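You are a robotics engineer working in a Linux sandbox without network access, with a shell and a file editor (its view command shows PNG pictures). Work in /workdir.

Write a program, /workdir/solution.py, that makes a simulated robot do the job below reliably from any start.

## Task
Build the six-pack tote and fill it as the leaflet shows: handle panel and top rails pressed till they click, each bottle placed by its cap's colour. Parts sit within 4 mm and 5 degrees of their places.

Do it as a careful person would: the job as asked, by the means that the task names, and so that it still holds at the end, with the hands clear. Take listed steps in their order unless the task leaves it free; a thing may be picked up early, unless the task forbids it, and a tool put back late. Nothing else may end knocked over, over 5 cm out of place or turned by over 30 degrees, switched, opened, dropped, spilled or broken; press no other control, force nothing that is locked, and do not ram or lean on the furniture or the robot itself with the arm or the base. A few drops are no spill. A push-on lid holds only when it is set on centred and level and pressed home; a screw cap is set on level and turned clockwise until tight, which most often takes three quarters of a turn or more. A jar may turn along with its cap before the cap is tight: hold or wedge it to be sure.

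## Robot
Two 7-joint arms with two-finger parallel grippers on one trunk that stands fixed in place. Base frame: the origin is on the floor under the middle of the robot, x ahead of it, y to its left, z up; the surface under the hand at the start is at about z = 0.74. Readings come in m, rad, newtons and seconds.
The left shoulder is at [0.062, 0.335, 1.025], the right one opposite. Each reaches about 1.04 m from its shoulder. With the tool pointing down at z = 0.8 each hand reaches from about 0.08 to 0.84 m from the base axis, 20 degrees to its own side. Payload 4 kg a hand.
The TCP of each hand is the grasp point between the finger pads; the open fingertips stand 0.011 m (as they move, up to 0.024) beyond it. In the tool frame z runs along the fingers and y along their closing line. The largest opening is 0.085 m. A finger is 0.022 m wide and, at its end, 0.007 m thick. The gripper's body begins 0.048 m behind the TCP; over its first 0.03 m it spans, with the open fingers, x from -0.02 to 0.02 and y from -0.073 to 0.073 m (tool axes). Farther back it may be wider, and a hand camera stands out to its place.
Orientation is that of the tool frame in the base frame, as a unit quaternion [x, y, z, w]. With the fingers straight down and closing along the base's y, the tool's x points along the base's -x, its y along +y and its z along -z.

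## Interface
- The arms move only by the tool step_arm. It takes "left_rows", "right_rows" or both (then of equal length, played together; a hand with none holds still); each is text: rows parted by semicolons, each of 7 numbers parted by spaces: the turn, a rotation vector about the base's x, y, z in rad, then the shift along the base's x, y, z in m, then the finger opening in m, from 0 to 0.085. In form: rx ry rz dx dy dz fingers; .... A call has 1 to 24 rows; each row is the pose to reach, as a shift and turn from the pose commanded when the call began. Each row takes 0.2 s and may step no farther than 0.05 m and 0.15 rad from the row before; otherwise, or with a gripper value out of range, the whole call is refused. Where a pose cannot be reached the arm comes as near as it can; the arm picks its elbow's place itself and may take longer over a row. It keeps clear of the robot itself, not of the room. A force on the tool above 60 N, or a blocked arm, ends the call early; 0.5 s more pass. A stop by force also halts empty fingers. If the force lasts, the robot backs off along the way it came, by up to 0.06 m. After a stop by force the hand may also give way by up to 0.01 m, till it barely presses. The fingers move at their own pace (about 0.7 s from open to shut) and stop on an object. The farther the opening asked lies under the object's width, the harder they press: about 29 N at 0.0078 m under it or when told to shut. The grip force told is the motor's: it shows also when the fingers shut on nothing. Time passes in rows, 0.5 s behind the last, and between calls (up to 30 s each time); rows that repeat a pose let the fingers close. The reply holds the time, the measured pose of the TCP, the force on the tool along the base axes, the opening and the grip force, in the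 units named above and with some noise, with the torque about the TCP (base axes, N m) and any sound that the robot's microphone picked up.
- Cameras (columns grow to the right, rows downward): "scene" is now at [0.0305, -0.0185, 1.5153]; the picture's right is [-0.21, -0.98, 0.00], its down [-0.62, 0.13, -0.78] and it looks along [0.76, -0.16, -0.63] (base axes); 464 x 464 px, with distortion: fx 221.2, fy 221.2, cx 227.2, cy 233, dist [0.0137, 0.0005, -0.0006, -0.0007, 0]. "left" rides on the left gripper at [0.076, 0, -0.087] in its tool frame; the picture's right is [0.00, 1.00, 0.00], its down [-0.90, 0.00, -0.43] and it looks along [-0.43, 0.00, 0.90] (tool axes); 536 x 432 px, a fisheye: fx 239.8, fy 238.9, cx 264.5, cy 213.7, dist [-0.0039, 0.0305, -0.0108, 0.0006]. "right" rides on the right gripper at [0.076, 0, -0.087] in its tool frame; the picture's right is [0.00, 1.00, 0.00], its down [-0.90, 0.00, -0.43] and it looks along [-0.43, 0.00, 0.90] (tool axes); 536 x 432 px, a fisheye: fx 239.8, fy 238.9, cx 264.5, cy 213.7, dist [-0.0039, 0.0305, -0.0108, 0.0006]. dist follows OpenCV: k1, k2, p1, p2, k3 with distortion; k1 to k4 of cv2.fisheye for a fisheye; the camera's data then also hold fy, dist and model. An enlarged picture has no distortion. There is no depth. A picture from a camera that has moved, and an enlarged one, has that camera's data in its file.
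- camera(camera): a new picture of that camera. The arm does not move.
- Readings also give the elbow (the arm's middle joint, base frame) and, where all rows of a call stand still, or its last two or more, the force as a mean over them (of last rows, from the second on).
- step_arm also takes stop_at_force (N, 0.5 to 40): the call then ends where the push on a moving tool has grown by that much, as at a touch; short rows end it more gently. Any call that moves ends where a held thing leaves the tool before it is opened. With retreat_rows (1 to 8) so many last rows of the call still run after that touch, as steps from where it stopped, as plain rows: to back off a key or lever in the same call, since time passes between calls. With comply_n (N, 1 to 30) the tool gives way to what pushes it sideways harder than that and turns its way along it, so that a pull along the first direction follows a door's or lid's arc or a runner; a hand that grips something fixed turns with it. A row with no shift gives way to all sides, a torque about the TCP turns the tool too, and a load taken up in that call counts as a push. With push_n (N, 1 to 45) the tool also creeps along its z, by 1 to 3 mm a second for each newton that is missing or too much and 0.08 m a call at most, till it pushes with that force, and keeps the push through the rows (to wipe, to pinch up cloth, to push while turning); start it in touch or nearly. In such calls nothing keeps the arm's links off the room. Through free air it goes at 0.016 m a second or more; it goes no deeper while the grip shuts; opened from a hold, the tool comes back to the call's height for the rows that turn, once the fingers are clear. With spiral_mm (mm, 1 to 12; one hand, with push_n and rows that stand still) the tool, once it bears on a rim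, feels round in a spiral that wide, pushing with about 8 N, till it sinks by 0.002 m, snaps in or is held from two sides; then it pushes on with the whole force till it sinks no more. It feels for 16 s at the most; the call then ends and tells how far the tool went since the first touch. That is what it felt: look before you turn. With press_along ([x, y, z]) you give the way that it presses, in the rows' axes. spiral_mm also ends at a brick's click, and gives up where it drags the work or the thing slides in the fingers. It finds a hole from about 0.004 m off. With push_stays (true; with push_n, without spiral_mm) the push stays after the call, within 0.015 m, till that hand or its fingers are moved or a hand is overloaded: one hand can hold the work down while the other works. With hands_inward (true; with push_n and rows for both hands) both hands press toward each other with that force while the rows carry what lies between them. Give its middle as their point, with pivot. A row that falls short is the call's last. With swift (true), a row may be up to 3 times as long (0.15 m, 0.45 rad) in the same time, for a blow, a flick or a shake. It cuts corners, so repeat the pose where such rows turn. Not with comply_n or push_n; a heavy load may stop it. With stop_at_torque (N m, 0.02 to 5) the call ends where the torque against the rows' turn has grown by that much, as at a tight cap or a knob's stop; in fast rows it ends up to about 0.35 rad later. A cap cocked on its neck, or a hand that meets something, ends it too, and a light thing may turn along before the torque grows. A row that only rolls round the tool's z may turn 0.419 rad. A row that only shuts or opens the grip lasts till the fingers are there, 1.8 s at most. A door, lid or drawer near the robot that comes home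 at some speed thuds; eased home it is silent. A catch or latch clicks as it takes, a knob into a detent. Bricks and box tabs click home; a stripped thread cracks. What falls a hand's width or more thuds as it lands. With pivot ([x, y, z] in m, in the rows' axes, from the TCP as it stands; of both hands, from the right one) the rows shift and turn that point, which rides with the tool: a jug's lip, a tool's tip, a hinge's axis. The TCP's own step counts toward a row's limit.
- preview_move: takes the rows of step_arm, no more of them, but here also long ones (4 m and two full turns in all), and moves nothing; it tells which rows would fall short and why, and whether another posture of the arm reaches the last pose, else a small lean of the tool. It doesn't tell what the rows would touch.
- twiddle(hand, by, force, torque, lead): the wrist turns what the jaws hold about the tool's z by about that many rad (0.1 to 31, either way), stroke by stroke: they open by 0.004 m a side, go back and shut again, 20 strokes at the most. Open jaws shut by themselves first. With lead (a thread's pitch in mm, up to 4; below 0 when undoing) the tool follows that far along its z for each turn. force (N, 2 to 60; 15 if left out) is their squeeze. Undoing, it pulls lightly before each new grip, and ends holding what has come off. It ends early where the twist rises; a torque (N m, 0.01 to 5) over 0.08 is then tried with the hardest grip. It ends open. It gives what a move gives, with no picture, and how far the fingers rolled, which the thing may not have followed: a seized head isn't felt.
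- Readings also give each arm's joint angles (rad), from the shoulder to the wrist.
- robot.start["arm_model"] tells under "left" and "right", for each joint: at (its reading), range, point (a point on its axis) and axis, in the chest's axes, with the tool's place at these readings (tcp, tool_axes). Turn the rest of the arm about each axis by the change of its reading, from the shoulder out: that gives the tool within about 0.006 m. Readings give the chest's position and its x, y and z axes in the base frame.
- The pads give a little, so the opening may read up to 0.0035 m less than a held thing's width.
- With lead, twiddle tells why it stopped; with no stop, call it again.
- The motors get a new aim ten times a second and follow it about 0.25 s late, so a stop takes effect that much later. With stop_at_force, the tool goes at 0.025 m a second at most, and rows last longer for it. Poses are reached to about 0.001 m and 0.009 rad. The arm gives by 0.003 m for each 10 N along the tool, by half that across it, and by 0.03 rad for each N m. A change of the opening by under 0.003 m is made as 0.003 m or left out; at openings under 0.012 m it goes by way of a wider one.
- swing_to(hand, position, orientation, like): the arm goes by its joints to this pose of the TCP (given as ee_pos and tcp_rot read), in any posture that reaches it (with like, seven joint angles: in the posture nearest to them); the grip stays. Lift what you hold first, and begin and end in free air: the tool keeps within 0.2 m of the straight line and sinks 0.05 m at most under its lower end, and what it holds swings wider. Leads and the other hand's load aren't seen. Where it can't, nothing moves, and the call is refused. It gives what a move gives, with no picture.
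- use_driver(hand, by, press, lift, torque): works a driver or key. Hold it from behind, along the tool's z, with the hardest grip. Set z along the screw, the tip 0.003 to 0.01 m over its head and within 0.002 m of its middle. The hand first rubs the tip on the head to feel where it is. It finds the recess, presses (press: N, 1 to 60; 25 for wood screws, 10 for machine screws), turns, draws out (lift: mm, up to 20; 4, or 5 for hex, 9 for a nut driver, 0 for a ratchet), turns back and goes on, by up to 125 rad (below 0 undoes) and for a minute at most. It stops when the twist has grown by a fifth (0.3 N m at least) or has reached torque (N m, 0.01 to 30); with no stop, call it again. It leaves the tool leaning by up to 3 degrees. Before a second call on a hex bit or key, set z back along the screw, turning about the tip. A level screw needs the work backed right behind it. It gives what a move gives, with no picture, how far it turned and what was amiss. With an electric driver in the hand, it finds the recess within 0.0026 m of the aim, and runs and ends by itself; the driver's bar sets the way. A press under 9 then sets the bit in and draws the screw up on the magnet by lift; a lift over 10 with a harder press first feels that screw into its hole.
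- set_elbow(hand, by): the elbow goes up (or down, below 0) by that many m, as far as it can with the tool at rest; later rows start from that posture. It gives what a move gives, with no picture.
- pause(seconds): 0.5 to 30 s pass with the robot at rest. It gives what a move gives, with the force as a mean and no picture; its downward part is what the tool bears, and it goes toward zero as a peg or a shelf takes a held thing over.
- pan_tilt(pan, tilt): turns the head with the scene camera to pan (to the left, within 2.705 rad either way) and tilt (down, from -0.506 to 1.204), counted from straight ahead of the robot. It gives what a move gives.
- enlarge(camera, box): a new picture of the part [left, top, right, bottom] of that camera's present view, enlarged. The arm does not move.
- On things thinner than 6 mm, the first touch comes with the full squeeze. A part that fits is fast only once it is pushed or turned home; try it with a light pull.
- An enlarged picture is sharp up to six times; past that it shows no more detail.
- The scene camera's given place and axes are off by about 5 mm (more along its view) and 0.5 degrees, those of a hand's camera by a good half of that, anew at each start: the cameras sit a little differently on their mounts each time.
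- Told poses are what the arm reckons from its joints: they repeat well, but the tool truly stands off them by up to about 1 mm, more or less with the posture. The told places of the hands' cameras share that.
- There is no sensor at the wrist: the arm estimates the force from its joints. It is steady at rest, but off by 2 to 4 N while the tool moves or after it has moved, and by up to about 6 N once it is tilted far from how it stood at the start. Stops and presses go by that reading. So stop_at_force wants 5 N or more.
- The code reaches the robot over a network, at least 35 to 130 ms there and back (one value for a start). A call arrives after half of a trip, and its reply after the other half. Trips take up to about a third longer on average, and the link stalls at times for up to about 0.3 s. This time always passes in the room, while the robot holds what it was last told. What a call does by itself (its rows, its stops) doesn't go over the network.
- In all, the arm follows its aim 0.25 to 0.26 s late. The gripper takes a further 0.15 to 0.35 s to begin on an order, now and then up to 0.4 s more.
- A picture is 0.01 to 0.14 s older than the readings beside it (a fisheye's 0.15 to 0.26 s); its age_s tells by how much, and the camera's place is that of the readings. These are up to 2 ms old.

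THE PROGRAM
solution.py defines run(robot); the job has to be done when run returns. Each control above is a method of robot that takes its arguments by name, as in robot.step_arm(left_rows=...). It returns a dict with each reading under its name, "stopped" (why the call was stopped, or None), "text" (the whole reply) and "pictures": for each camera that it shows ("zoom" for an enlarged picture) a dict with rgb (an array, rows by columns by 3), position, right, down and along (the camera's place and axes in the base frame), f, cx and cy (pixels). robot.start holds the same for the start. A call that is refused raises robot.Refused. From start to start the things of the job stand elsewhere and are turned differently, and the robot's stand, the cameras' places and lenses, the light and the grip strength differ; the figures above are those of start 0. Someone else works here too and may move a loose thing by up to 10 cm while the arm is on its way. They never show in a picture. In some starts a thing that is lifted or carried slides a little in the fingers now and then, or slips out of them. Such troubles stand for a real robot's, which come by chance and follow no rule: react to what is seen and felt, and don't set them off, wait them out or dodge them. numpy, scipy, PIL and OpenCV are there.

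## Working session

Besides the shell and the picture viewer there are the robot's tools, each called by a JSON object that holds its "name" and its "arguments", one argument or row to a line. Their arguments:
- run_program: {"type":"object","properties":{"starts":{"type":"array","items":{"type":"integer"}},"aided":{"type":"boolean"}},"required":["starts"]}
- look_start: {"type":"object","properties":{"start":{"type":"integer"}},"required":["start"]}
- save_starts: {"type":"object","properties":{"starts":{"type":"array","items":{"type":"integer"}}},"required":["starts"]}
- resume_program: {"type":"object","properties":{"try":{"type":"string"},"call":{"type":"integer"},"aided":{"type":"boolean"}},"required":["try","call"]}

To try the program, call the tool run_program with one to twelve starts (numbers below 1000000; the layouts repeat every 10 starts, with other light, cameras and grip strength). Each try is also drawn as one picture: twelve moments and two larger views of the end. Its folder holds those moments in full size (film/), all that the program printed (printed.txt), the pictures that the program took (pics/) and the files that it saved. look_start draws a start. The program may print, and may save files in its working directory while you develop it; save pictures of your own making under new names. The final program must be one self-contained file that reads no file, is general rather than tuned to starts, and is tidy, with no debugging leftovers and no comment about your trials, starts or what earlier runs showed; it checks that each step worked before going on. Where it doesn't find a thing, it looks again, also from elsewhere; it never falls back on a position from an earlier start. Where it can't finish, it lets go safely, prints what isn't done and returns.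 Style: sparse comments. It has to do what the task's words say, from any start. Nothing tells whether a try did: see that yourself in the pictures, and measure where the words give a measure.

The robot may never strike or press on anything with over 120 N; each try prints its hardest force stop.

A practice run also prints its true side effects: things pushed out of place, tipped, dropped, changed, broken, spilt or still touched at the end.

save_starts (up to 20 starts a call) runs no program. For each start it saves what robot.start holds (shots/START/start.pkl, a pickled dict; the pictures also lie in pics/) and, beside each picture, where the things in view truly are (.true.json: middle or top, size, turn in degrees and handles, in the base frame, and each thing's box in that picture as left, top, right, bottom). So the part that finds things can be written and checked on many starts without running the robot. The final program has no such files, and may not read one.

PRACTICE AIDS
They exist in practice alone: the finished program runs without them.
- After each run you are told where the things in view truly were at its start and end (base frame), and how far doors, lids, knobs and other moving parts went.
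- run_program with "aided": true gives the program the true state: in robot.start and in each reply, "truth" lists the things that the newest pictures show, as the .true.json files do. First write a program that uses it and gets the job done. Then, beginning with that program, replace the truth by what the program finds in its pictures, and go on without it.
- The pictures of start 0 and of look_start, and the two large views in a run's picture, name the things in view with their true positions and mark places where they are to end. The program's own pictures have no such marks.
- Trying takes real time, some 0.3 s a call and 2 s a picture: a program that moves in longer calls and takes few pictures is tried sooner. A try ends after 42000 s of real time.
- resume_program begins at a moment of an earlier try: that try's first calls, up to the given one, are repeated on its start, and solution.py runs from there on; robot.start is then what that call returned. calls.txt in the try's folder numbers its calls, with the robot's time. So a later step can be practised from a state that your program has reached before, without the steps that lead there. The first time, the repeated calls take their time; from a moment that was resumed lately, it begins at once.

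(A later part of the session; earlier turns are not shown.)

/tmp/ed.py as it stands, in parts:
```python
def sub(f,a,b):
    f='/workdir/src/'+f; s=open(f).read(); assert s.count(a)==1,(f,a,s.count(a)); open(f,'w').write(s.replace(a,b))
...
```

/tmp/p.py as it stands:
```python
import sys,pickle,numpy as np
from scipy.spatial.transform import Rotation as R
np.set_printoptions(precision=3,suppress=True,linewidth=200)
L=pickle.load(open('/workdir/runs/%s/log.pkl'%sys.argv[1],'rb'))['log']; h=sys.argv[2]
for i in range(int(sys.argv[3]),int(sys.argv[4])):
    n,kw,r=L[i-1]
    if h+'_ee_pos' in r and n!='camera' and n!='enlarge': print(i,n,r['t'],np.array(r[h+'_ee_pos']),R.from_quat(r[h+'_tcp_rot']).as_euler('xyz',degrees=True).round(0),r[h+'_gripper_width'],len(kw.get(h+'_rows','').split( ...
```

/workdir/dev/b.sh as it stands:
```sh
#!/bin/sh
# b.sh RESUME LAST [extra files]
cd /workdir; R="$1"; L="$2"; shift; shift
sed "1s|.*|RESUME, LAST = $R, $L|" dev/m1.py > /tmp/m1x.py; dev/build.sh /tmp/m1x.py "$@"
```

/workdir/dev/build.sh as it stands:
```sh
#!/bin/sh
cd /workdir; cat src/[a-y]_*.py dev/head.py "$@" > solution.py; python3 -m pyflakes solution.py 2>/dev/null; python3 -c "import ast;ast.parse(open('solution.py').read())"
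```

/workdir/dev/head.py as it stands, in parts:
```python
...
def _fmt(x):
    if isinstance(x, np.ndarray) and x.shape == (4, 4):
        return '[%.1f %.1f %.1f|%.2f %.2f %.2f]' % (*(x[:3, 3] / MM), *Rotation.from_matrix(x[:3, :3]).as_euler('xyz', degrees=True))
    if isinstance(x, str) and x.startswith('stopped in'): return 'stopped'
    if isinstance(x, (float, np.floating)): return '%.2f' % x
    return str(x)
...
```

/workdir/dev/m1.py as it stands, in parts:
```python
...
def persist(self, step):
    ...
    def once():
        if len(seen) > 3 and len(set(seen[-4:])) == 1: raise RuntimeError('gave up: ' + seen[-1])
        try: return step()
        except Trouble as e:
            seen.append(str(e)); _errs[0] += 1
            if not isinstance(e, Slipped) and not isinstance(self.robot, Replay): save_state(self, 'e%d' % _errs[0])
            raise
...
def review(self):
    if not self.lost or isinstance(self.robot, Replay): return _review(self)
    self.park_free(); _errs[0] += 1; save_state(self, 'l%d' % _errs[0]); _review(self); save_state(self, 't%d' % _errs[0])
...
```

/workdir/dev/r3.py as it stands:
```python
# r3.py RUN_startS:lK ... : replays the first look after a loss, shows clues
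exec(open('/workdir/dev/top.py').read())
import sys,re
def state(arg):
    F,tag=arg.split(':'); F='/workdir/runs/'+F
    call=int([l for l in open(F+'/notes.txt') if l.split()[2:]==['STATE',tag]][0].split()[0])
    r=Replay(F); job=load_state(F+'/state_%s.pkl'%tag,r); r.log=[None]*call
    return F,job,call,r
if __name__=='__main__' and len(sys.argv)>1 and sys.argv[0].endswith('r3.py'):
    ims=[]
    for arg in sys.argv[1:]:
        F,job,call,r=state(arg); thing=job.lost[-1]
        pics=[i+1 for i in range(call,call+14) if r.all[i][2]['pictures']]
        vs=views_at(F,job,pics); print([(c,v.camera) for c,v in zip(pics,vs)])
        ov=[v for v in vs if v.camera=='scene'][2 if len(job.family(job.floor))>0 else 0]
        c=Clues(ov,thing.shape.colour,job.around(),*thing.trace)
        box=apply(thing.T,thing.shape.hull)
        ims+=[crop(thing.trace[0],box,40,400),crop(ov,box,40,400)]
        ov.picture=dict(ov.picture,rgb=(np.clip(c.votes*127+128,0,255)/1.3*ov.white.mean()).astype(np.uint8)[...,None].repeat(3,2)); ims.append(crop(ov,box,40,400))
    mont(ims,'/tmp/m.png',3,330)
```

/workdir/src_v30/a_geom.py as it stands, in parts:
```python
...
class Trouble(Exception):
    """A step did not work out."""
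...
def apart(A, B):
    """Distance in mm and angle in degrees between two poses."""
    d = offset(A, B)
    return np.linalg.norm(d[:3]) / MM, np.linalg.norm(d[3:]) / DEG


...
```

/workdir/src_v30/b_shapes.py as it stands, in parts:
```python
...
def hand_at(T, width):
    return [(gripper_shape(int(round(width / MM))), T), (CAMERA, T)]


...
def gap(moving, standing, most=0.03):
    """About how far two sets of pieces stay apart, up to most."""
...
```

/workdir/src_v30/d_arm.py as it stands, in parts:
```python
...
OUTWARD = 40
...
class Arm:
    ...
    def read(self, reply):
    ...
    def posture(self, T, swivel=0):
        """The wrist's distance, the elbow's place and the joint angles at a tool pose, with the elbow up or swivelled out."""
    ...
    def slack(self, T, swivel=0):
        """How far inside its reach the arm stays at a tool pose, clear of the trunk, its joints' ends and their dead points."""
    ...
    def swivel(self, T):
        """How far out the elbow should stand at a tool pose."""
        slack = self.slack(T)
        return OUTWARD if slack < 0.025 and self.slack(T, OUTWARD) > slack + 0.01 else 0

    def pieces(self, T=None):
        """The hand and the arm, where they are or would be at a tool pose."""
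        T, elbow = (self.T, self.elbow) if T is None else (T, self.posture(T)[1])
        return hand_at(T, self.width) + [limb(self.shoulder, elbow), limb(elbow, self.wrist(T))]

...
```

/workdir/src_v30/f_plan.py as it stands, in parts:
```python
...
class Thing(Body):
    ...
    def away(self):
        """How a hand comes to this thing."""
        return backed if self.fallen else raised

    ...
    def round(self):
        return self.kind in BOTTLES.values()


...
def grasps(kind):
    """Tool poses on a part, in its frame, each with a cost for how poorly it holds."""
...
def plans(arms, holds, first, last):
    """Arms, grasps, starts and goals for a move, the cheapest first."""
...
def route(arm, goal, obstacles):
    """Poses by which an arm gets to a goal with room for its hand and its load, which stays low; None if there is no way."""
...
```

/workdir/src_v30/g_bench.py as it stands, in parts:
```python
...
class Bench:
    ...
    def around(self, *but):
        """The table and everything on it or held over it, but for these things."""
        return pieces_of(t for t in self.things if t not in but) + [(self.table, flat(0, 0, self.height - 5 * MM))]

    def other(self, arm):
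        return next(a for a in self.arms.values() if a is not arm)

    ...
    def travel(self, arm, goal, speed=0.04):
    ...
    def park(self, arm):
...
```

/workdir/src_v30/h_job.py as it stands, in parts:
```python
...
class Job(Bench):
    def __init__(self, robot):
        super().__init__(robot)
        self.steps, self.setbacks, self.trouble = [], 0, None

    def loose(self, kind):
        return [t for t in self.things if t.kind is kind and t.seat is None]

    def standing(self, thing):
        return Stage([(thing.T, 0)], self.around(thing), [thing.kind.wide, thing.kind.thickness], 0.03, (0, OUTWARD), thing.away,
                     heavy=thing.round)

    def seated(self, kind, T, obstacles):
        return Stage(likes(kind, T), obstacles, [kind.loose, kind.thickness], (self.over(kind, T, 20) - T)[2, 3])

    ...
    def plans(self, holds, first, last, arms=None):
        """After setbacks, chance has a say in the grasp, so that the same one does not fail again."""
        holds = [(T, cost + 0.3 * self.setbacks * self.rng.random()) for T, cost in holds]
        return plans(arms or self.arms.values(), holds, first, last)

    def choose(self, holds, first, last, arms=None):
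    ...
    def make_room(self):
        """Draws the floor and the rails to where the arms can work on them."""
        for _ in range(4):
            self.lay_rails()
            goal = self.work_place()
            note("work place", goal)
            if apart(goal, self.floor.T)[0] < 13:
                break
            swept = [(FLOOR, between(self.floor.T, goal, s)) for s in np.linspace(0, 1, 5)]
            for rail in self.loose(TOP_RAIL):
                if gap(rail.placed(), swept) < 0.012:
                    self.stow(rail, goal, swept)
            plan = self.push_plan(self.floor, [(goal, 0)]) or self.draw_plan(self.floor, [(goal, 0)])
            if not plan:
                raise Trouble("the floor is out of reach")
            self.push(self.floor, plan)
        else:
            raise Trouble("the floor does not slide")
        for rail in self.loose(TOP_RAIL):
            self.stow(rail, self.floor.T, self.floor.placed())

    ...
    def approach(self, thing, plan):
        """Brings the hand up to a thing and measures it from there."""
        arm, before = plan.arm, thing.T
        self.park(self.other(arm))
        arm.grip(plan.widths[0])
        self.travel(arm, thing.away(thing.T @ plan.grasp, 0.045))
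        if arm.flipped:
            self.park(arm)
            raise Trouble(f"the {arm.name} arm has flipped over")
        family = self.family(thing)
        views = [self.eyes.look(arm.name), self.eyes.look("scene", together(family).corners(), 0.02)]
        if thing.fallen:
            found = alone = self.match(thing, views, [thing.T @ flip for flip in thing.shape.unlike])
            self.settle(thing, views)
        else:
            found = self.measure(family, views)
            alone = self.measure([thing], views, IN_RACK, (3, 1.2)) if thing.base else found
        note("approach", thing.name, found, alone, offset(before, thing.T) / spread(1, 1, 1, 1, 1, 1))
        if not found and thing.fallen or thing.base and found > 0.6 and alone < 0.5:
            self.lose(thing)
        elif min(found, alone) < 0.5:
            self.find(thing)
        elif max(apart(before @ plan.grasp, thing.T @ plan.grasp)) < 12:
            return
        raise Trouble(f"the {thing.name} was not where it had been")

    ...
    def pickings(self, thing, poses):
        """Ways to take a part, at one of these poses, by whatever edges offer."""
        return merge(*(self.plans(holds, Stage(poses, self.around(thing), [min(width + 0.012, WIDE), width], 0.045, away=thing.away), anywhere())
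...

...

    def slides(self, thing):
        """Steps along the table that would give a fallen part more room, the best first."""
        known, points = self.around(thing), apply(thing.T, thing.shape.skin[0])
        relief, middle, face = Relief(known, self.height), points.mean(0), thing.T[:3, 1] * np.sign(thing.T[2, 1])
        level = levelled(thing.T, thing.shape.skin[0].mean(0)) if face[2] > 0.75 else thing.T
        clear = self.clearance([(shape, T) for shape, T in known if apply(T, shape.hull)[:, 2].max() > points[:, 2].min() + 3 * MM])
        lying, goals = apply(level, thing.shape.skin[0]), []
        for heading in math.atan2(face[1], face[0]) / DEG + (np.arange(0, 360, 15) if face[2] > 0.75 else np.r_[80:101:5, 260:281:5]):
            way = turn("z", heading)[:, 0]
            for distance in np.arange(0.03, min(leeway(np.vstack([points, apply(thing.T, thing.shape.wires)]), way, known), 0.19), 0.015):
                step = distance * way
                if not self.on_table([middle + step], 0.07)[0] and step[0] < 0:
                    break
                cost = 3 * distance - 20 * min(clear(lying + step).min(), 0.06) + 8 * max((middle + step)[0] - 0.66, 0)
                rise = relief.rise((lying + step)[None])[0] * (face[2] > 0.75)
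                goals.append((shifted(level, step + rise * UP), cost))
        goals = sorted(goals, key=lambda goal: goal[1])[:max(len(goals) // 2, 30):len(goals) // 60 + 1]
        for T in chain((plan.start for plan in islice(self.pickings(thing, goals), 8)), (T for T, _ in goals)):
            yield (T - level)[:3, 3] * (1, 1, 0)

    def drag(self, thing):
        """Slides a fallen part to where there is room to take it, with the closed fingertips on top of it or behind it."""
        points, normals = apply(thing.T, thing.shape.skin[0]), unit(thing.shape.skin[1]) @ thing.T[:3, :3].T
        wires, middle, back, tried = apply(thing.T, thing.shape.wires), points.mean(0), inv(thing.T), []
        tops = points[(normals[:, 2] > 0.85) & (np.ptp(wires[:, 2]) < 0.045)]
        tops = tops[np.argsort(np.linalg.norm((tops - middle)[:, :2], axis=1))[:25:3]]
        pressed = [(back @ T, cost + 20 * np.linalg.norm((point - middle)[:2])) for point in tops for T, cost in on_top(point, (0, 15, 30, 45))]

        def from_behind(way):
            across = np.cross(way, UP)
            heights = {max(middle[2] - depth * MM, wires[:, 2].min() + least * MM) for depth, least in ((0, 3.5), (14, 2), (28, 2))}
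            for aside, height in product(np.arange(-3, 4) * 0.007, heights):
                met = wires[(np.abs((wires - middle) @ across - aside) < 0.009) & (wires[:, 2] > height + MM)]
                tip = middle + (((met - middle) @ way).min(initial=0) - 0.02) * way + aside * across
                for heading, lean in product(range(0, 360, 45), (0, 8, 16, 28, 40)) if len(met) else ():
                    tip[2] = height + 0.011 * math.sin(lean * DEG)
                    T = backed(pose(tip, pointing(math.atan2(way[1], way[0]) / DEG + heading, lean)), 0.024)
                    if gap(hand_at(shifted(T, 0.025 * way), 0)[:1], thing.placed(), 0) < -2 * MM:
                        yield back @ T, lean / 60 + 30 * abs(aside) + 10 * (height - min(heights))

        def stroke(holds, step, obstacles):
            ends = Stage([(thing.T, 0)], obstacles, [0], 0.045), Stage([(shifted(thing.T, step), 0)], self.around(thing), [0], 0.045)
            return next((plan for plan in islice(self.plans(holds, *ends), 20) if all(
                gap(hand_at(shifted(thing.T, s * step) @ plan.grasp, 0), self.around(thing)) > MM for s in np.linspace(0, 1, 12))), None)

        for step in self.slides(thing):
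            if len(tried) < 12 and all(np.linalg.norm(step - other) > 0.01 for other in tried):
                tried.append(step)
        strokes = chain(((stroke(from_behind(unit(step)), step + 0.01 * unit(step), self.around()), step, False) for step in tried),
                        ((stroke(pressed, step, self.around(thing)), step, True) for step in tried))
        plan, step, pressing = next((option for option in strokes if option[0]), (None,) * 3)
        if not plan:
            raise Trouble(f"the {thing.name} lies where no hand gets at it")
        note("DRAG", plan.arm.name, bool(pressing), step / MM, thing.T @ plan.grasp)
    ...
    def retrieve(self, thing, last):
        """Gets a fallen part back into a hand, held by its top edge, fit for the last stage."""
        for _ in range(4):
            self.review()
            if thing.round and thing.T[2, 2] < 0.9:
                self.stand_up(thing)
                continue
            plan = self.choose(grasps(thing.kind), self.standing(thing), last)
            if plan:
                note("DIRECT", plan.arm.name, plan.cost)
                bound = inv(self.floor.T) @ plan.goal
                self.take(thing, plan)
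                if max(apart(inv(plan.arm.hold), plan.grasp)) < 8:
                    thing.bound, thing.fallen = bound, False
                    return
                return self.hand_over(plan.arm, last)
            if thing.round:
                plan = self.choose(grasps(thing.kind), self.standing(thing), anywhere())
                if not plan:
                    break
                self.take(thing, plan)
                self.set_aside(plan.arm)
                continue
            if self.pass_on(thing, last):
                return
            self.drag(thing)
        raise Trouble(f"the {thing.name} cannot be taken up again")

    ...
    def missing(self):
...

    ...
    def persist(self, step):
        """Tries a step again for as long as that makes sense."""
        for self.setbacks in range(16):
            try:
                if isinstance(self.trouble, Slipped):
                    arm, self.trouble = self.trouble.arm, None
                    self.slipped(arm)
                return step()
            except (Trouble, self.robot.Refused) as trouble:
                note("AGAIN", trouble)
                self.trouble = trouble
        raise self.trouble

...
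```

```bash
cd /workdir; cat > /tmp/nw.py <<'E'
exec(open('/workdir/dev/r3.py').read().split("if __name__")[0])
import time
F,job,call,r=state('036_start126:t2'); job.setbacks=0
kind,seat=job.missing()[0]; thing=[t for t in job.loose(kind) if t.fallen][0]
last=job.seated(kind,job.floor.T@seat,job.around(thing))
for p in islice(job.plans(grasps(kind),job.standing(thing),last),8):
    a=p.arm; a.width=a.opening=p.widths[0]; G=thing.away(thing.T@p.grasp,.045); t=time.time()
    rt=route(a,G,job.around()+job.other(a).pieces())
    print(a.name,'%.2f'%p.cost,_fmt(G),'sw',a.swivel(G),'slack %.3f %.3f'%(a.slack(G),a.slack(G,OUTWARD)),np.round(a.posture(G,a.swivel(G))[2],2),'room',gap(hand_at(G,a.width),job.around()),rt and len(rt),'%.0fs'%(time.time()-t))
for p in islice(job.pickings(thing,[(thing.T,0)]),6):
    a=p.arm; G=thing.away(thing.T@p.grasp,.045);print('pick',a.name,'%.2f'%p.cost,_fmt(G),'slack %.3f'%a.slack(G))
E
python3 /tmp/nw.py; python3 /tmp/p.py 036_start126 right 244 250; cat runs/*/notes.txt | grep TRACKED | sed 's/.*\[\([-0-9.]*\)\]$/\1/' | sort -g | awk '{a[NR]=$1} END{print NR; for(i=1;i<=NR&&i<=25;i++) printf "%s ",a[i]; print ""}'; grep -E "TRACKED.*\[ ?(-[0-9.]+|[0-3]\.[0-9]*) ?\]$" runs/*/notes.txt | cut -c1-150
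```

```text
right 0.78 [493.8 -88.1 830.5|-1.39 -82.60 178.63] sw 0 slack 0.007 -0.074 [ 1.13  1.44 -0.    2.12  1.89  1.85  2.74] room 0.012538579135080014 None 9s
right 0.74 [493.9 -88.0 816.5|-1.39 -82.60 178.63] sw 0 slack 0.007 -0.073 [1.13 1.48 0.   2.09 1.88 1.85 2.73] room 0.009535545824146188 None 9s
right 0.48 [485.8 -87.7 830.4|-1.39 -82.60 178.63] sw 0 slack -0.001 -0.074 [1.15 1.45 0.   2.12 1.86 1.84 2.72] room 0.01587534268991775 None 8s
right 0.83 [494.0 -88.0 802.5|-1.39 -82.60 178.63] sw 0 slack 0.007 -0.072 [1.13 1.51 0.   2.06 1.88 1.85 2.73] room 0.008909928224028432 None 8s
right 0.50 [485.9 -87.6 816.4|-1.39 -82.60 178.63] sw 0 slack -0.001 -0.074 [ 1.15  1.48 -0.    2.09  1.86  1.84  2.72] room 0.01636282006353837 None 8s
right 0.99 [494.0 -87.9 788.5|-1.39 -82.60 178.63] sw 0 slack 0.007 -0.071 [ 1.13  1.55 -0.    2.02  1.88  1.85  2.73] room 0.009535545824146077 None 9s
right 0.54 [486.0 -87.6 802.4|-1.39 -82.60 178.63] sw 0 slack -0.001 -0.073 [1.15 1.52 0.   2.06 1.86 1.84 2.71] room 0.016850297437159004 None 9s
right 0.60 [486.1 -87.6 788.4|-1.39 -82.60 178.63] sw 0 slack -0.001 -0.072 [1.15 1.55 0.   2.03 1.86 1.84 2.71] room 0.01753554582414603 None 9s
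pick right -0.74 [589.7 -93.1 964.3|-179.82 9.60 -2.72] slack 0.052
pick right -0.73 [584.5 -92.8 963.3|-179.82 -10.40 -2.78] slack 0.114
pick right -0.73 [609.5 -94.0 964.7|-179.82 9.60 -2.72] slack 0.036
pick right -0.72 [564.6 -91.9 963.4|-179.82 -10.40 -2.78] slack 0.110
pick right -0.72 [604.3 -93.8 963.2|-179.82 -10.40 -2.78] slack 0.118
pick right -0.71 [569.9 -92.1 963.9|-179.82 9.60 -2.72] slack 0.060
244 step_arm 446.5 [ 0.47  -0.77   1.119] [-180.  -18.  -42.] 0.0248 10
245 step_arm 447.5 [ 0.47 -0.77  1.12] [-180.  -18.  -42.] 0.0248 1
247 step_arm 469.6 [ 0.47 -0.77  1.12] [-180.  -18.  -42.] 0.0248 2
71
-24.51 -16.66 -13.52 -12.76 -11.84 -11.62 -9.05 -6.19 2.17 13.71 15.78 16.18 18.28 19.65 20.3 21.58 23.67 26.75 35.06 42.1 42.76 53.08 56.49 58.45 59.19 
runs/024_start77/notes.txt: 497  807 TRACKED name slat [756.5 -449.0 746.5|-0.56 0.36 -20.69] [-6.19]
runs/025_start30/notes.txt: 675 1003 TRACKED name slat [758.1 -480.7 747.3|2.24 -0.22 -175.95] [-24.51]
runs/025_start30/notes.txt: 707 1073 TRACKED name slat [757.1 -479.6 747.3|2.05 -0.37 -176.17] [-16.66]
runs/030_start119/notes.txt: 500  836 TRACKED name slat [688.2 -385.2 755.6|-1.51 0.39 12.55] [-9.05]
runs/036_start121/notes.txt: 335  624 TRACKED end panel [681.4 149.0 758.0|-0.17 1.06 11.36] [-11.84]
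runs/036_start121/notes.txt: 360  682 TRACKED end panel [682.2 147.9 758.0|-1.66 1.49 11.46] [-12.76]
runs/036_start121/notes.txt: 384  736 TRACKED end panel [682.2 148.4 758.0|-2.74 1.03 11.27] [-13.52]
runs/036_start121/notes.txt: 414  802 TRACKED end panel [681.9 148.9 758.0|0.10 0.89 11.36] [-11.62]
runs/036_start125/notes.txt: 257  430 TRACKED divider [722.3 83.7 752.4|0.11 -0.48 3.25] [2.17]
```

```bash
cd /workdir; awk '$1>=308' runs/036_start123/notes.txt | grep -vE "marks|still|STATE" | cut -c1-170 | head -70; sed -n '/^def divider_shape/,/^def handle/p;/^def floor_shape/,/^def end/p' src/b_shapes.py
```

```text
 308  481 LET divider [614.8 -85.8 836.4|-0.01 -0.08 -1.77]
 308  481 AGAIN the divider has slipped in the fingers
 330  524 match divider 0.47 85 [629.0 99.8 778.3|-0.81 -0.05 -11.30]
 345  570 match divider 0.76 434 [609.8 -85.1 767.6|-87.93 -3.95 0.65]
 345  570 match divider 0.82 483 [610.1 -86.0 761.7|-89.80 0.82 -0.07]
 345  570 TRACKED divider [612.2 -115.7 759.5|-90.00 0.09 0.08] [88.66]
 346  570 options []
 346  570 DRAG right False [ 39.52 -21.52   0.  ] [524.4 -65.7 785.1|180.00 -8.00 61.44]
 351  606 match divider 0.98 65 [612.8 -86.5 758.4|-90.77 0.08 -0.41]
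 351  606 approach divider 0.98 0.98 [ 0.46 -0.08 -0.19  0.    0.34 -0.09]
 373  654 match divider 0.93 155 [613.6 -86.1 757.7|-89.86 0.20 0.12]
 373  654 match divider 0.93 155 [613.7 -86.1 757.6|-89.86 0.20 0.12]
 373  654 TRACKED divider [613.9 -115.2 759.7|-90.00 0.04 0.07] [90.22]
 373  654 options []
 373  654 DRAG left False [29.87  2.77  0.  ] [526.4 -93.5 784.2|180.00 0.00 -84.70]
 380  682 match divider 0.94 99 [612.9 -86.4 758.6|-90.36 -0.06 -0.10]
 380  682 approach divider 0.94 0.94 [-0.93 -0.   -0.56 -0.02 -0.01 -0.04]
 404  732 match divider 0.92 150 [641.5 -86.1 757.9|-89.65 -0.05 0.67]
 404  732 match divider 0.92 153 [641.8 -86.2 757.5|-89.89 -0.04 0.59]
 404  732 TRACKED divider [641.9 -115.2 759.9|-90.00 0.02 0.49] [102.76]
 404  732 options []
 404  732 DRAG right False [-34.44 -28.96   0.  ] [726.9 -51.5 786.8|-180.00 -28.00 85.06]
 410  758 match divider 0.86 116 [640.5 -85.9 758.9|-90.57 -0.01 0.17]
 410  758 approach divider 0.86 0.86 [-0.83 -0.01  0.46 -0.    0.12 -0.01]
 434  808 match divider 0.71 159 [602.4 -92.6 764.9|-87.72 -16.73 1.18]
 434  808 match divider 0.71 157 [602.5 -92.6 764.6|-87.54 -16.95 1.17]
 434  808 TRACKED divider [603.5 -121.8 763.3|-87.54 -16.95 1.17] [100.7]
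 434  808 options []
 434  808 DRAG right False [ 38.22 -46.25   0.  ] [579.5 -78.8 789.9|180.00 -8.00 84.56]
 440  831 match divider 0.68 98 [603.5 -92.5 762.9|-87.91 -16.59 1.17]
 440  831 approach divider 0.68 0.68 [ 0.42  1.67 -0.09 -0.37  0.01  0.36]
 444  843 AGAIN the divider cannot be taken up again
 464  882 match divider 0.72 169 [601.6 -92.3 765.9|-87.25 -16.40 1.20]
 464  882 match divider 0.71 170 [601.6 -92.4 766.0|-87.29 -16.33 1.22]
 464  882 TRACKED divider [602.6 -121.6 764.6|-87.29 -16.33 1.22] [105.81]
 465  882 options []
 465  882 DRAG right False [ 39.19 -45.43   0.  ] [578.2 -79.1 791.3|-180.00 -8.00 85.78]
 471  910 match divider 0.72 89 [612.3 -92.7 761.5|-89.93 -19.00 1.39]
 471  910 approach divider 0.72 0.72 [ 9.15  5.97 -0.91 -2.59 -0.23 -2.66]
 474  918 STOP in row 6 (right hand): the force on the tool changed by as much as 
 495  960 match divider 0.69 136 [615.4 -95.2 759.6|-89.60 -21.45 0.83]
 495  960 match divider 0.69 136 [615.5 -95.2 759.3|-89.21 -22.01 0.80]
 495  960 TRACKED divider [616.1 -124.4 758.9|-89.21 -22.01 0.80] [65.11]
 495  960 options []
 495  960 DRAG right False [-44.     9.44   0.  ] [697.0 -114.5 784.6|180.00 -8.00 32.90]
 501  989 match divider 0.59 72 [616.5 -94.0 750.1|91.93 -15.41 0.73]
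 501  989 approach divider 0.59 0.59 [  -2.35    8.41   59.54 -178.59  -10.29    0.35]
 501  989 AGAIN the divider was not where it had been
 506  998 options []
 506  998 DRAG right True [  6.22 -44.57   0.  ] [645.9 -98.8 785.1|180.00 0.00 90.00]
 512 1025 match divider 0.85 62 [614.6 -94.5 750.3|-85.03 -15.58 -0.18]
 512 1025 approach divider 0.85 0.85 [  -2.19   -0.66   58.92 -177.19   -0.34   -1.34]
 512 1025 AGAIN the divider was not where it had been
 518 1034 options []
 518 1034 AGAIN the divider lies where no hand gets at it
 520 1034 options []
 520 1034 AGAIN the divider lies where no hand gets at it
 522 1034 options []
 522 1034 AGAIN the divider lies where no hand gets at it
 524 1034 options []
 524 1034 AGAIN the divider lies where no hand gets at it
 524 1034 Traceback (most recent call last):
  File "solution.py", line 2871, in run
    try: main(rec)
         ~~~~^^^^^
  File "solution.py", line 2905, in main
    job.persist(job.fit_next); job.done = len(job.steps) - len(job.missing()); save_state(job, job.done)
    ~~~~~~~~~~~^^^^^^^^^^^^^^
  File "solution.py", line 2928, in persist
    return _persist(self, once)
def floor_shape():
    s = Shape("wood").block((-84, 84), (-124, 124), (-FLOOR_HEIGHT, 0))
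    s.prism(rectangle(84, 124), (-FLOOR_HEIGHT, 0), 2).slot(0, 0, 4.5, 22.7, 0)
    for side in (-1, 1):
        s.slot(0, side * END_AT, 60.8, 6.5, 0).slot(0, side * DIVIDER_AT, 50.7, 3.5, 0)
    return s


def end_shape():
def divider_shape():
    s = Shape("wood").block((-67.5, 67.5), (-3, 3), (0, 35)).block((-50, 50), (-3, 3), (-TONGUE, 0))
    for side in (-1, 1):
        s.slab([(side * x, z) for x, z in ((4.5, 35), (67.5, 35), (67.5, 66), (63.5, 70), (7.5, 70), (4.5, 66))], 3)
    half = [(50, 1.2 - TONGUE), (50, 0), (67.5, 0), (67.5, 66), (63.5, 70), (7.5, 70), (4.5, 66), (4.5, 35)]
    return s.prism(mirrored(half), (-3, 3), 1)


def handle_shape():
```

```bash
cd /workdir; cat > /tmp/e3.py <<'E'
exec(open('/tmp/ed.py').read())
f='h_job.py'
sub(f,'''        self.steps, self.setbacks, self.trouble = [], 0, None
''','''        self.steps, self.setbacks, self.trouble, self.barred = [], 0, None, []
''')
sub(f,'''        """After setbacks, chance has a say in the grasp, so that the same one does not fail again."""
        holds = [(T, cost + 0.3 * self.setbacks * self.rng.random()) for T, cost in holds]
        return plans(arms or self.arms.values(), holds, first, last)
''','''        """After setbacks, chance has a say in the grasp, and those that an arm did not get to are left out."""
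        holds = [(T, cost + 0.3 * self.setbacks * self.rng.random()) for T, cost in holds]
        return (plan for plan in plans(arms or self.arms.values(), holds, first, last) if not any(
            arm is plan.arm and np.less(apart(T, plan.start @ plan.grasp), (90, 20)).all() for arm, T in self.barred))
''')
sub(f,'''        self.travel(arm, thing.away(thing.T @ plan.grasp, 0.045))
        if arm.flipped:
            self.park(arm)
            raise Trouble(f"the {arm.name} arm has flipped over")
''','''        try:
            self.travel(arm, thing.away(thing.T @ plan.grasp, 0.045))
            if arm.flipped:
                self.park(arm)
                raise Trouble(f"the {arm.name} arm has flipped over")
        except Trouble:
            if thing.fallen:
                self.barred.append((arm, thing.T @ plan.grasp))
            raise
''')
sub(f,'''        for self.setbacks in range(16):
            try:
''','''        for self.setbacks in range(16):
            if self.setbacks % 8 == 0:
                self.barred = []
            try:
''')
sub(f,'''    def slides(self, thing):
        """Steps along the table that would give a fallen part more room, the best first."""''','''    def slides(self, thing, tries):
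        """Steps along the table that would give a fallen part more room, the best first; long ones after short ones have failed."""''')
sub(f,'''cost = 3 * distance - 20 *''','''cost = (3 - 4 * tries) * distance - 20 *''')
sub(f,'''    def drag(self, thing):''','''    def drag(self, thing, tries):''')
sub(f,'''self.slides(thing):''','''self.slides(thing, tries):''')
sub(f,'''10 * (height - min(heights))''','''min(400 * (height - min(heights)), 0.6)''')
sub(f,'''        for _ in range(4):
            self.review()
            if thing.round and thing.T[2, 2] < 0.9:''','''        for tries in range(4):
            self.review()
            if thing.round and thing.T[2, 2] < 0.9:''')
sub(f,'''            self.drag(thing)
''','''            self.drag(thing, tries)
''')
E
python3 /tmp/e3.py; sed -i 's/job.table.colour = .table.; job.trouble = None/job.table.colour = "table"; job.trouble = None; job.barred = []/' dev/m1.py; grep -n "def load_state" -A14 dev/*.py | head -30; dev/b.sh "['036_start120/state_t2','036_start126/state_t2','036_start123/state_t2']" 2
```

```text
dev/head.py:50:def load_state(path, robot):
dev/head.py-51-    names = dict(_named(), robot=robot)
dev/head.py-52-    class U(_pk.Unpickler):
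dev/head.py-53-        def persistent_load(self, k): return names[k]
dev/head.py-54-    return U(open(path, 'rb')).load()
```

{"name": "resume_program", "arguments": {
  "try": "036_start120",
  "call": 204
}}

```text
start 120: the program ran to its end; ended at 550 s after 90 calls; force stops 0; side effects: none; picture: runs/037_start120/film.png
truly, at the start (base frame, m): tote floor middle [0.705, -0.185, 0.748], turned -93.0 degrees; end panel middle [0.626, 0.095, 0.806], turned -79.0 degrees; cross divider middle [0.641, 0.02, 0.787], turned 11.0 degrees; end panel middle [0.618, 0.132, 0.806], turned -79.0 degrees; cross divider middle [0.633, 0.057, 0.787], turned 11.0 degrees; plain slat middle [0.75, -0.377, 0.762], turned 5.0 degrees; plain slat middle [0.753, -0.411, 0.762], turned 5.0 degrees; name slat middle [0.756, -0.445, 0.762], turned 5.0 degrees; name slat middle [0.759, -0.479, 0.762], turned 5.0 degrees; plain slat middle [0.762, -0.513, 0.762], turned 5.0 degrees; plain slat middle [0.765, -0.547, 0.762], turned 5.0 degrees; yellow-capped bottle middle [0.605, 0.323, 0.853], turned -170.0 degrees; red-capped bottle middle [0.695, 0.334, 0.853], turned -82.0 degrees; blue-capped bottle middle [0.883, 0.147, 0.853], turned 87.0 degrees; yellow-capped bottle middle [0.715, -0.686, 0.853], turned -84.0 degrees; red-capped bottle middle [0.828, -0.679, 0.853], turned 117.0 degrees
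truly, at the end (base frame, m): tote floor middle [0.613, -0.176, 0.748], turned -93.0 degrees; end panel middle [0.619, -0.068, 0.804], turned 87.0 degrees; cross divider middle [0.641, 0.019, 0.787], turned 12.0 degrees; end panel middle [0.608, -0.284, 0.804], turned -93.0 degrees; cross divider middle [0.633, 0.056, 0.787], turned 12.0 degrees; plain slat middle [0.75, -0.377, 0.762], turned 5.0 degrees; plain slat middle [0.753, -0.411, 0.762], turned 5.0 degrees; name slat middle [0.756, -0.445, 0.762], turned 5.0 degrees; name slat middle [0.759, -0.479, 0.762], turned 5.0 degrees; plain slat middle [0.762, -0.513, 0.762], turned 5.0 degrees; plain slat middle [0.765, -0.547, 0.762], turned 5.0 degrees; yellow-capped bottle middle [0.605, 0.323, 0.853], turned -170.0 degrees; red-capped bottle middle [0.695, 0.334, 0.853], turned -82.0 degrees; blue-capped bottle middle [0.883, 0.147, 0.853], turned 87.0 degrees; yellow-capped bottle middle [0.715, -0.686, 0.853], turned -84.0 degrees; red-capped bottle middle [0.828, -0.679, 0.853], turned 117.0 degrees
```

{"name": "resume_program", "arguments": {
  "try": "036_start126",
  "call": 245
}}

```text
start 126: the program ran to its end; ended at 570 s after 73 calls; force stops 0; side effects: none; picture: runs/038_start126/film.png
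truly, at the start (base frame, m): tote floor middle [0.733, -0.151, 0.748], turned -90.0 degrees; end panel middle [0.72, 0.088, 0.806], turned -93.0 degrees; cross divider middle [0.716, 0.012, 0.787], turned -3.0 degrees; end panel middle [0.722, 0.126, 0.806], turned -93.0 degrees; cross divider middle [0.718, 0.05, 0.787], turned -3.0 degrees; plain slat middle [0.723, -0.31, 0.762], turned 1.0 degrees; plain slat middle [0.723, -0.344, 0.762], turned 1.0 degrees; name slat middle [0.724, -0.378, 0.762], turned 1.0 degrees; name slat middle [0.724, -0.412, 0.762], turned 1.0 degrees; plain slat middle [0.724, -0.446, 0.762], turned 1.0 degrees; plain slat middle [0.725, -0.48, 0.762], turned 1.0 degrees; yellow-capped bottle middle [0.602, 0.361, 0.853], turned -152.0 degrees; red-capped bottle middle [0.713, 0.268, 0.853], turned 153.0 degrees; blue-capped bottle middle [0.949, 0.232, 0.853], turned -177.0 degrees; yellow-capped bottle middle [0.685, -0.607, 0.853], turned -58.0 degrees; red-capped bottle middle [0.89, -0.555, 0.853], turned 22.0 degrees
truly, at the end (base frame, m): tote floor middle [0.609, -0.15, 0.748], turned -90.0 degrees; end panel middle [0.609, -0.042, 0.804], turned 90.0 degrees; cross divider middle [0.716, 0.012, 0.787], turned -3.0 degrees; end panel middle [0.609, -0.258, 0.804], turned -90.0 degrees; cross divider middle [0.718, 0.05, 0.787], turned -3.0 degrees; plain slat middle [0.723, -0.31, 0.762], turned 1.0 degrees; plain slat middle [0.723, -0.344, 0.762], turned 1.0 degrees; name slat middle [0.724, -0.378, 0.762], turned 1.0 degrees; name slat middle [0.724, -0.412, 0.762], turned 1.0 degrees; plain slat middle [0.724, -0.446, 0.762], turned 1.0 degrees; plain slat middle [0.725, -0.48, 0.762], turned 1.0 degrees; yellow-capped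 bottle middle [0.602, 0.361, 0.853], turned -152.0 degrees; red-capped bottle middle [0.713, 0.268, 0.853], turned 153.0 degrees; blue-capped bottle middle [0.949, 0.232, 0.853], turned -177.0 degrees; yellow-capped bottle middle [0.685, -0.607, 0.853], turned -58.0 degrees; red-capped bottle middle [0.89, -0.555, 0.853], turned 22.0 degrees
```

```bash
cd /workdir; for r in 037_start120 038_start126; do grep -E "AGAIN|DROP|DIRECT|PICK|MEET|CHECK" runs/$r/notes.txt | cut -c1-110; done; dev/b.sh "['036_start123/state_t2']" 4
```

```text
   2    0 PICK left 0.63 12.00 [515.5 -100.9 805.0|135.13 -14.61 11.34]
  14  395 AGAIN the left arm has flipped over
  16  395 PICK left 1.24 12.00 [515.5 -100.9 805.0|-135.13 14.61 -168.66]
  17  404 AGAIN the left arm has no free way
  19  404 PICK left 1.70 12.00 [513.6 -99.7 806.1|61.71 -39.17 127.69]
  20  427 AGAIN the left arm has no free way
  22  427 PICK right -0.31 12.00 [522.8 -108.5 797.2|118.02 -39.35 47.24]
  34  461 MEET right 1.82 [663.0 -258.8 875.8|-54.55 59.99 22.42] [629.4 -236.7 960.3|154.71 10.40 68.54] [690
  83  533 CHECK end panel [ 0.2  -0.12 -0.31  0.4   0.05  0.07]
   2    0 DIRECT right 0.78
   3  450 AGAIN the right arm has no free way
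   5  450 PICK left -0.68 12.00 [572.8 -92.1 919.2|-179.82 -10.40 -2.78]
  16  481 MEET left -0.65 [658.4 -207.5 837.4|0.94 -23.99 83.91] [663.9 -157.6 924.2|-179.11 55.82 85.36] [656
  66  555 CHECK end panel [ 0.12 -0.43  0.24 -0.   -0.32 -0.11]
```

{"name": "resume_program", "arguments": {
  "try": "036_start123",
  "call": 345
}}

```text
start 123: the program ran to its end; ended at 1481 s after 379 calls; force stops 0; side effects: none; picture: runs/039_start123/film.png
truly, at the start (base frame, m): tote floor middle [0.72, -0.15, 0.748], turned -90.0 degrees; end panel middle [0.656, 0.132, 0.806], turned -102.0 degrees; cross divider middle [0.641, 0.058, 0.787], turned -12.0 degrees; end panel middle [0.664, 0.17, 0.806], turned -102.0 degrees; cross divider middle [0.648, 0.095, 0.787], turned -12.0 degrees; plain slat middle [0.736, -0.332, 0.762], turned 17.0 degrees; plain slat middle [0.747, -0.365, 0.762], turned 17.0 degrees; name slat middle [0.757, -0.397, 0.762], turned 17.0 degrees; name slat middle [0.767, -0.429, 0.762], turned 17.0 degrees; plain slat middle [0.777, -0.462, 0.762], turned 17.0 degrees; plain slat middle [0.787, -0.494, 0.762], turned 17.0 degrees; yellow-capped bottle middle [0.615, 0.392, 0.853], turned -91.0 degrees; red-capped bottle middle [0.695, 0.297, 0.853], turned -102.0 degrees; blue-capped bottle middle [0.864, 0.395, 0.853], turned 6.0 degrees; yellow-capped bottle middle [0.663, -0.592, 0.853], turned 15.0 degrees; red-capped bottle middle [0.862, -0.641, 0.853], turned -166.0 degrees
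truly, at the end (base frame, m): tote floor middle [0.612, -0.149, 0.748], turned -90.0 degrees; end panel middle [0.613, -0.041, 0.804], turned 89.0 degrees; cross divider middle [0.611, -0.185, 0.785], turned 0.0 degrees; end panel middle [0.611, -0.257, 0.804], turned -90.0 degrees; cross divider middle [0.612, -0.115, 0.785], turned 180.0 degrees; plain slat middle [0.736, -0.332, 0.762], turned 17.0 degrees; plain slat middle [0.747, -0.365, 0.762], turned 17.0 degrees; name slat middle [0.757, -0.397, 0.762], turned 17.0 degrees; name slat middle [0.767, -0.429, 0.762], turned 17.0 degrees; plain slat middle [0.777, -0.462, 0.762], turned 17.0 degrees; plain slat middle [0.787, -0.494, 0.762], turned 17.0 degrees; yellow-capped bottle middle [0.615, 0.392, 0.853], turned -91.0 degrees; red-capped bottle middle [0.695, 0.297, 0.853], turned -102.0 degrees; blue-capped bottle middle [0.864, 0.395, 0.853], turned 6.0 degrees; yellow-capped bottle middle [0.663, -0.592, 0.853], turned 15.0 degrees; red-capped bottle middle [0.862, -0.641, 0.853], turned -166.0 degrees
```

```bash
cd /workdir; grep -E "AGAIN|DROP|DIRECT|PICK|MEET|CHECK|DRAG|TRACKED|STOP|approach" runs/039_start123/notes.txt | cut -c1-130
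```

```text
   2    0 DRAG right False [ 39.52 -21.52   0.  ] [524.4 -65.7 785.1|180.00 -8.00 61.44]
   7  586 approach divider 0.98 0.98 [ 0.28 -0.08 -0.12  0.    0.33 -0.09]
  29  634 TRACKED divider [614.4 -115.5 759.7|-90.00 0.03 0.08] [92.44]
  29  634 DRAG right False [ 40.7  -19.19   0.  ] [524.7 -70.3 785.5|180.00 -8.00 64.76]
  34  657 approach divider 0.92 0.92 [-1.13 -0.03 -0.67  0.    0.27 -0.02]
  37  665 STOP in row 10 (right hand): the force on the tool changed by as much as
  56  705 TRACKED divider [614.2 -115.6 759.8|-90.00 0.03 0.06] [92.38]
  56  705 DRAG right False [165.92 -69.8   -0.  ] [526.1 -67.6 785.6|180.00 -8.00 67.19]
  61  728 approach divider 0.96 0.96 [-0.88 -0.02 -0.08  0.    0.23 -0.02]
  64  736 STOP in row 16 (right hand): the force on the tool changed by as much as
  85  779 TRACKED divider [614.5 -115.4 759.9|-90.00 0.03 0.08] [91.19]
  85  779 DRAG right False [162.18 -78.09  -0.  ] [525.0 -69.5 785.7|180.00 -8.00 64.29]
  90  801 approach divider 0.94 0.94 [-1.01 -0.02 -0.7   0.    0.29 -0.01]
  95  818 AGAIN the divider cannot be taken up again
 109  848 TRACKED divider [614.4 -115.7 759.9|-90.00 0.03 -0.01] [90.85]
 110  848 DRAG right False [29.92  2.15  0.  ] [524.7 -94.7 785.7|180.00 -8.00 49.10]
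 116  873 approach divider 0.96 0.96 [-0.51 -0.01 -0.02 -0.02 -0.02 -0.02]
 138  922 TRACKED divider [614.8 -115.4 759.9|-90.00 0.03 0.08] [91.57]
 138  922 DRAG right False [ 40.47 -19.67  -0.  ] [525.5 -69.2 785.7|180.00 -8.00 64.08]
 143  946 approach divider 0.93 0.93 [-0.69 -0.02 -0.94 -0.    0.3  -0.02]
 165  994 TRACKED divider [615.3 -115.6 759.9|-90.00 0.03 0.09] [90.6]
 165  994 DRAG right False [ 40.58 -19.46  -0.  ] [525.8 -69.8 785.7|180.00 -8.00 64.38]
 170 1018 approach divider 0.95 0.95 [-1.23 -0.02 -0.35 -0.    0.31 -0.02]
 192 1066 TRACKED divider [615.5 -115.5 759.9|-90.00 0.03 0.05] [91.58]
 192 1066 DRAG right False [163.9  -74.41  -0.  ] [527.0 -68.1 786.5|180.00 -16.00 65.58]
 198 1091 approach divider 0.96 0.96 [-1.18  0.02 -1.12 -0.01  0.14 -0.02]
 203 1107 AGAIN the divider cannot be taken up again
 225 1148 TRACKED divider [617.5 -115.9 759.9|-90.00 0.03 -0.41] [92.24]
 226 1148 DRAG left False [29.96  1.58  0.  ] [530.0 -90.7 784.4|180.00 0.00 -86.98]
 232 1174 approach divider 0.94 0.94 [-1.28  0.02 -0.79 -0.03  0.03 -0.03]
 259 1225 TRACKED divider [644.8 -116.7 759.9|-90.00 0.02 0.45] [102.98]
 259 1225 DRAG right False [-68.72 -30.05   0.  ] [731.4 -77.0 786.5|180.00 -16.00 68.62]
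 264 1244 approach divider 0.93 0.93 [-0.91 -0.01 -0.56 -0.    0.1  -0.02]
 303 1343 TRACKED divider [577.5 -122.3 759.9|-90.04 0.07 -6.97] [132.28]
 303 1343 PICK right 1.17 6.00 [497.1 -95.5 759.9|90.04 0.07 53.03]
 308 1373 approach divider 0.91 0.91 [ 1.07 -0.19  0.61  0.04  0.02 -0.06]
 314 1385 MEET right -0.13 [727.2 -208.8 867.4|-10.90 45.26 84.91] [720.4 -255.0 937.7|170.98 -13.99 95.30] [719.6 -145.0 901.5|-1
 370 1464 CHECK divider [-0.08  0.05  0.47 -0.15  0.2   0.11]
```

```bash
cd /workdir; python3 - <<'E'
exec(open('/tmp/ed.py').read())
sub('h_job.py','min(400 * (height - min(heights)), 0.6)','1.5 * (height > min(heights))')
E
dev/b.sh "['036_start123/state_t2']" 4
```

```text
(no output)
```

{"name": "resume_program", "arguments": {
  "try": "036_start123",
  "call": 345
}}

```text
start 123: the program ran to its end; ended at 830 s after 141 calls; force stops 0; side effects: none; picture: runs/040_start123/film.png
truly, at the start (base frame, m): tote floor middle [0.72, -0.15, 0.748], turned -90.0 degrees; end panel middle [0.656, 0.132, 0.806], turned -102.0 degrees; cross divider middle [0.641, 0.058, 0.787], turned -12.0 degrees; end panel middle [0.664, 0.17, 0.806], turned -102.0 degrees; cross divider middle [0.648, 0.095, 0.787], turned -12.0 degrees; plain slat middle [0.736, -0.332, 0.762], turned 17.0 degrees; plain slat middle [0.747, -0.365, 0.762], turned 17.0 degrees; name slat middle [0.757, -0.397, 0.762], turned 17.0 degrees; name slat middle [0.767, -0.429, 0.762], turned 17.0 degrees; plain slat middle [0.777, -0.462, 0.762], turned 17.0 degrees; plain slat middle [0.787, -0.494, 0.762], turned 17.0 degrees; yellow-capped bottle middle [0.615, 0.392, 0.853], turned -91.0 degrees; red-capped bottle middle [0.695, 0.297, 0.853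], turned -102.0 degrees; blue-capped bottle middle [0.864, 0.395, 0.853], turned 6.0 degrees; yellow-capped bottle middle [0.663, -0.592, 0.853], turned 15.0 degrees; red-capped bottle middle [0.862, -0.641, 0.853], turned -166.0 degrees
truly, at the end (base frame, m): tote floor middle [0.61, -0.149, 0.748], turned -90.0 degrees; end panel middle [0.611, -0.041, 0.804], turned 90.0 degrees; cross divider middle [0.61, -0.184, 0.785], turned 0.0 degrees; end panel middle [0.61, -0.257, 0.804], turned -90.0 degrees; cross divider middle [0.61, -0.114, 0.785], turned 0.0 degrees; plain slat middle [0.736, -0.332, 0.762], turned 17.0 degrees; plain slat middle [0.747, -0.365, 0.762], turned 17.0 degrees; name slat middle [0.757, -0.397, 0.762], turned 17.0 degrees; name slat middle [0.767, -0.429, 0.762], turned 17.0 degrees; plain slat middle [0.777, -0.462, 0.762], turned 17.0 degrees; plain slat middle [0.787, -0.494, 0.762], turned 17.0 degrees; yellow-capped bottle middle [0.615, 0.392, 0.853], turned -91.0 degrees; red-capped bottle middle [0.695, 0.297, 0.853], turned -102.0 degrees; blue-capped bottle middle [0.864, 0.395, 0.853], turned 6.0 degrees; yellow-capped bottle middle [0.663, -0.592, 0.853], turned 15.0 degrees; red-capped bottle middle [0.862, -0.641, 0.853], turned -166.0 degrees
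```

```bash
cd /workdir; grep -E "AGAIN|DRAG|PICK|CHECK" runs/040_start123/notes.txt | cut -c1-110; rm -rf src_v30; cp -r src src_v30; sed -i 's/^SALT, FIRST, ROWS, RAILS_TOO = .*/SALT, FIRST, ROWS, RAILS_TOO = 3, (5, 11), (8, 26), False/' dev/inj.py; sed -i 's/len(seen) > 3 and len(set(seen\[-4:\])) == 1/len(seen) > 5 and len(set(seen[-6:])) == 1/' dev/m1.py; dev/b.sh None 99 dev/inj.py
```

```text
   2    0 DRAG right False [ 39.52 -21.52   0.  ] [524.4 -65.7 783.6|180.00 -8.00 61.44]
  34  636 DRAG right False [146.68 -31.37  -0.  ] [548.9 -76.1 782.7|180.00 0.00 77.93]
  61  706 PICK right 0.73 70.00 [825.5 -124.0 760.3|-180.00 -21.99 -3.42]
 133  814 CHECK divider [-0.34  0.23  0.04  0.32  0.35  0.07]
```

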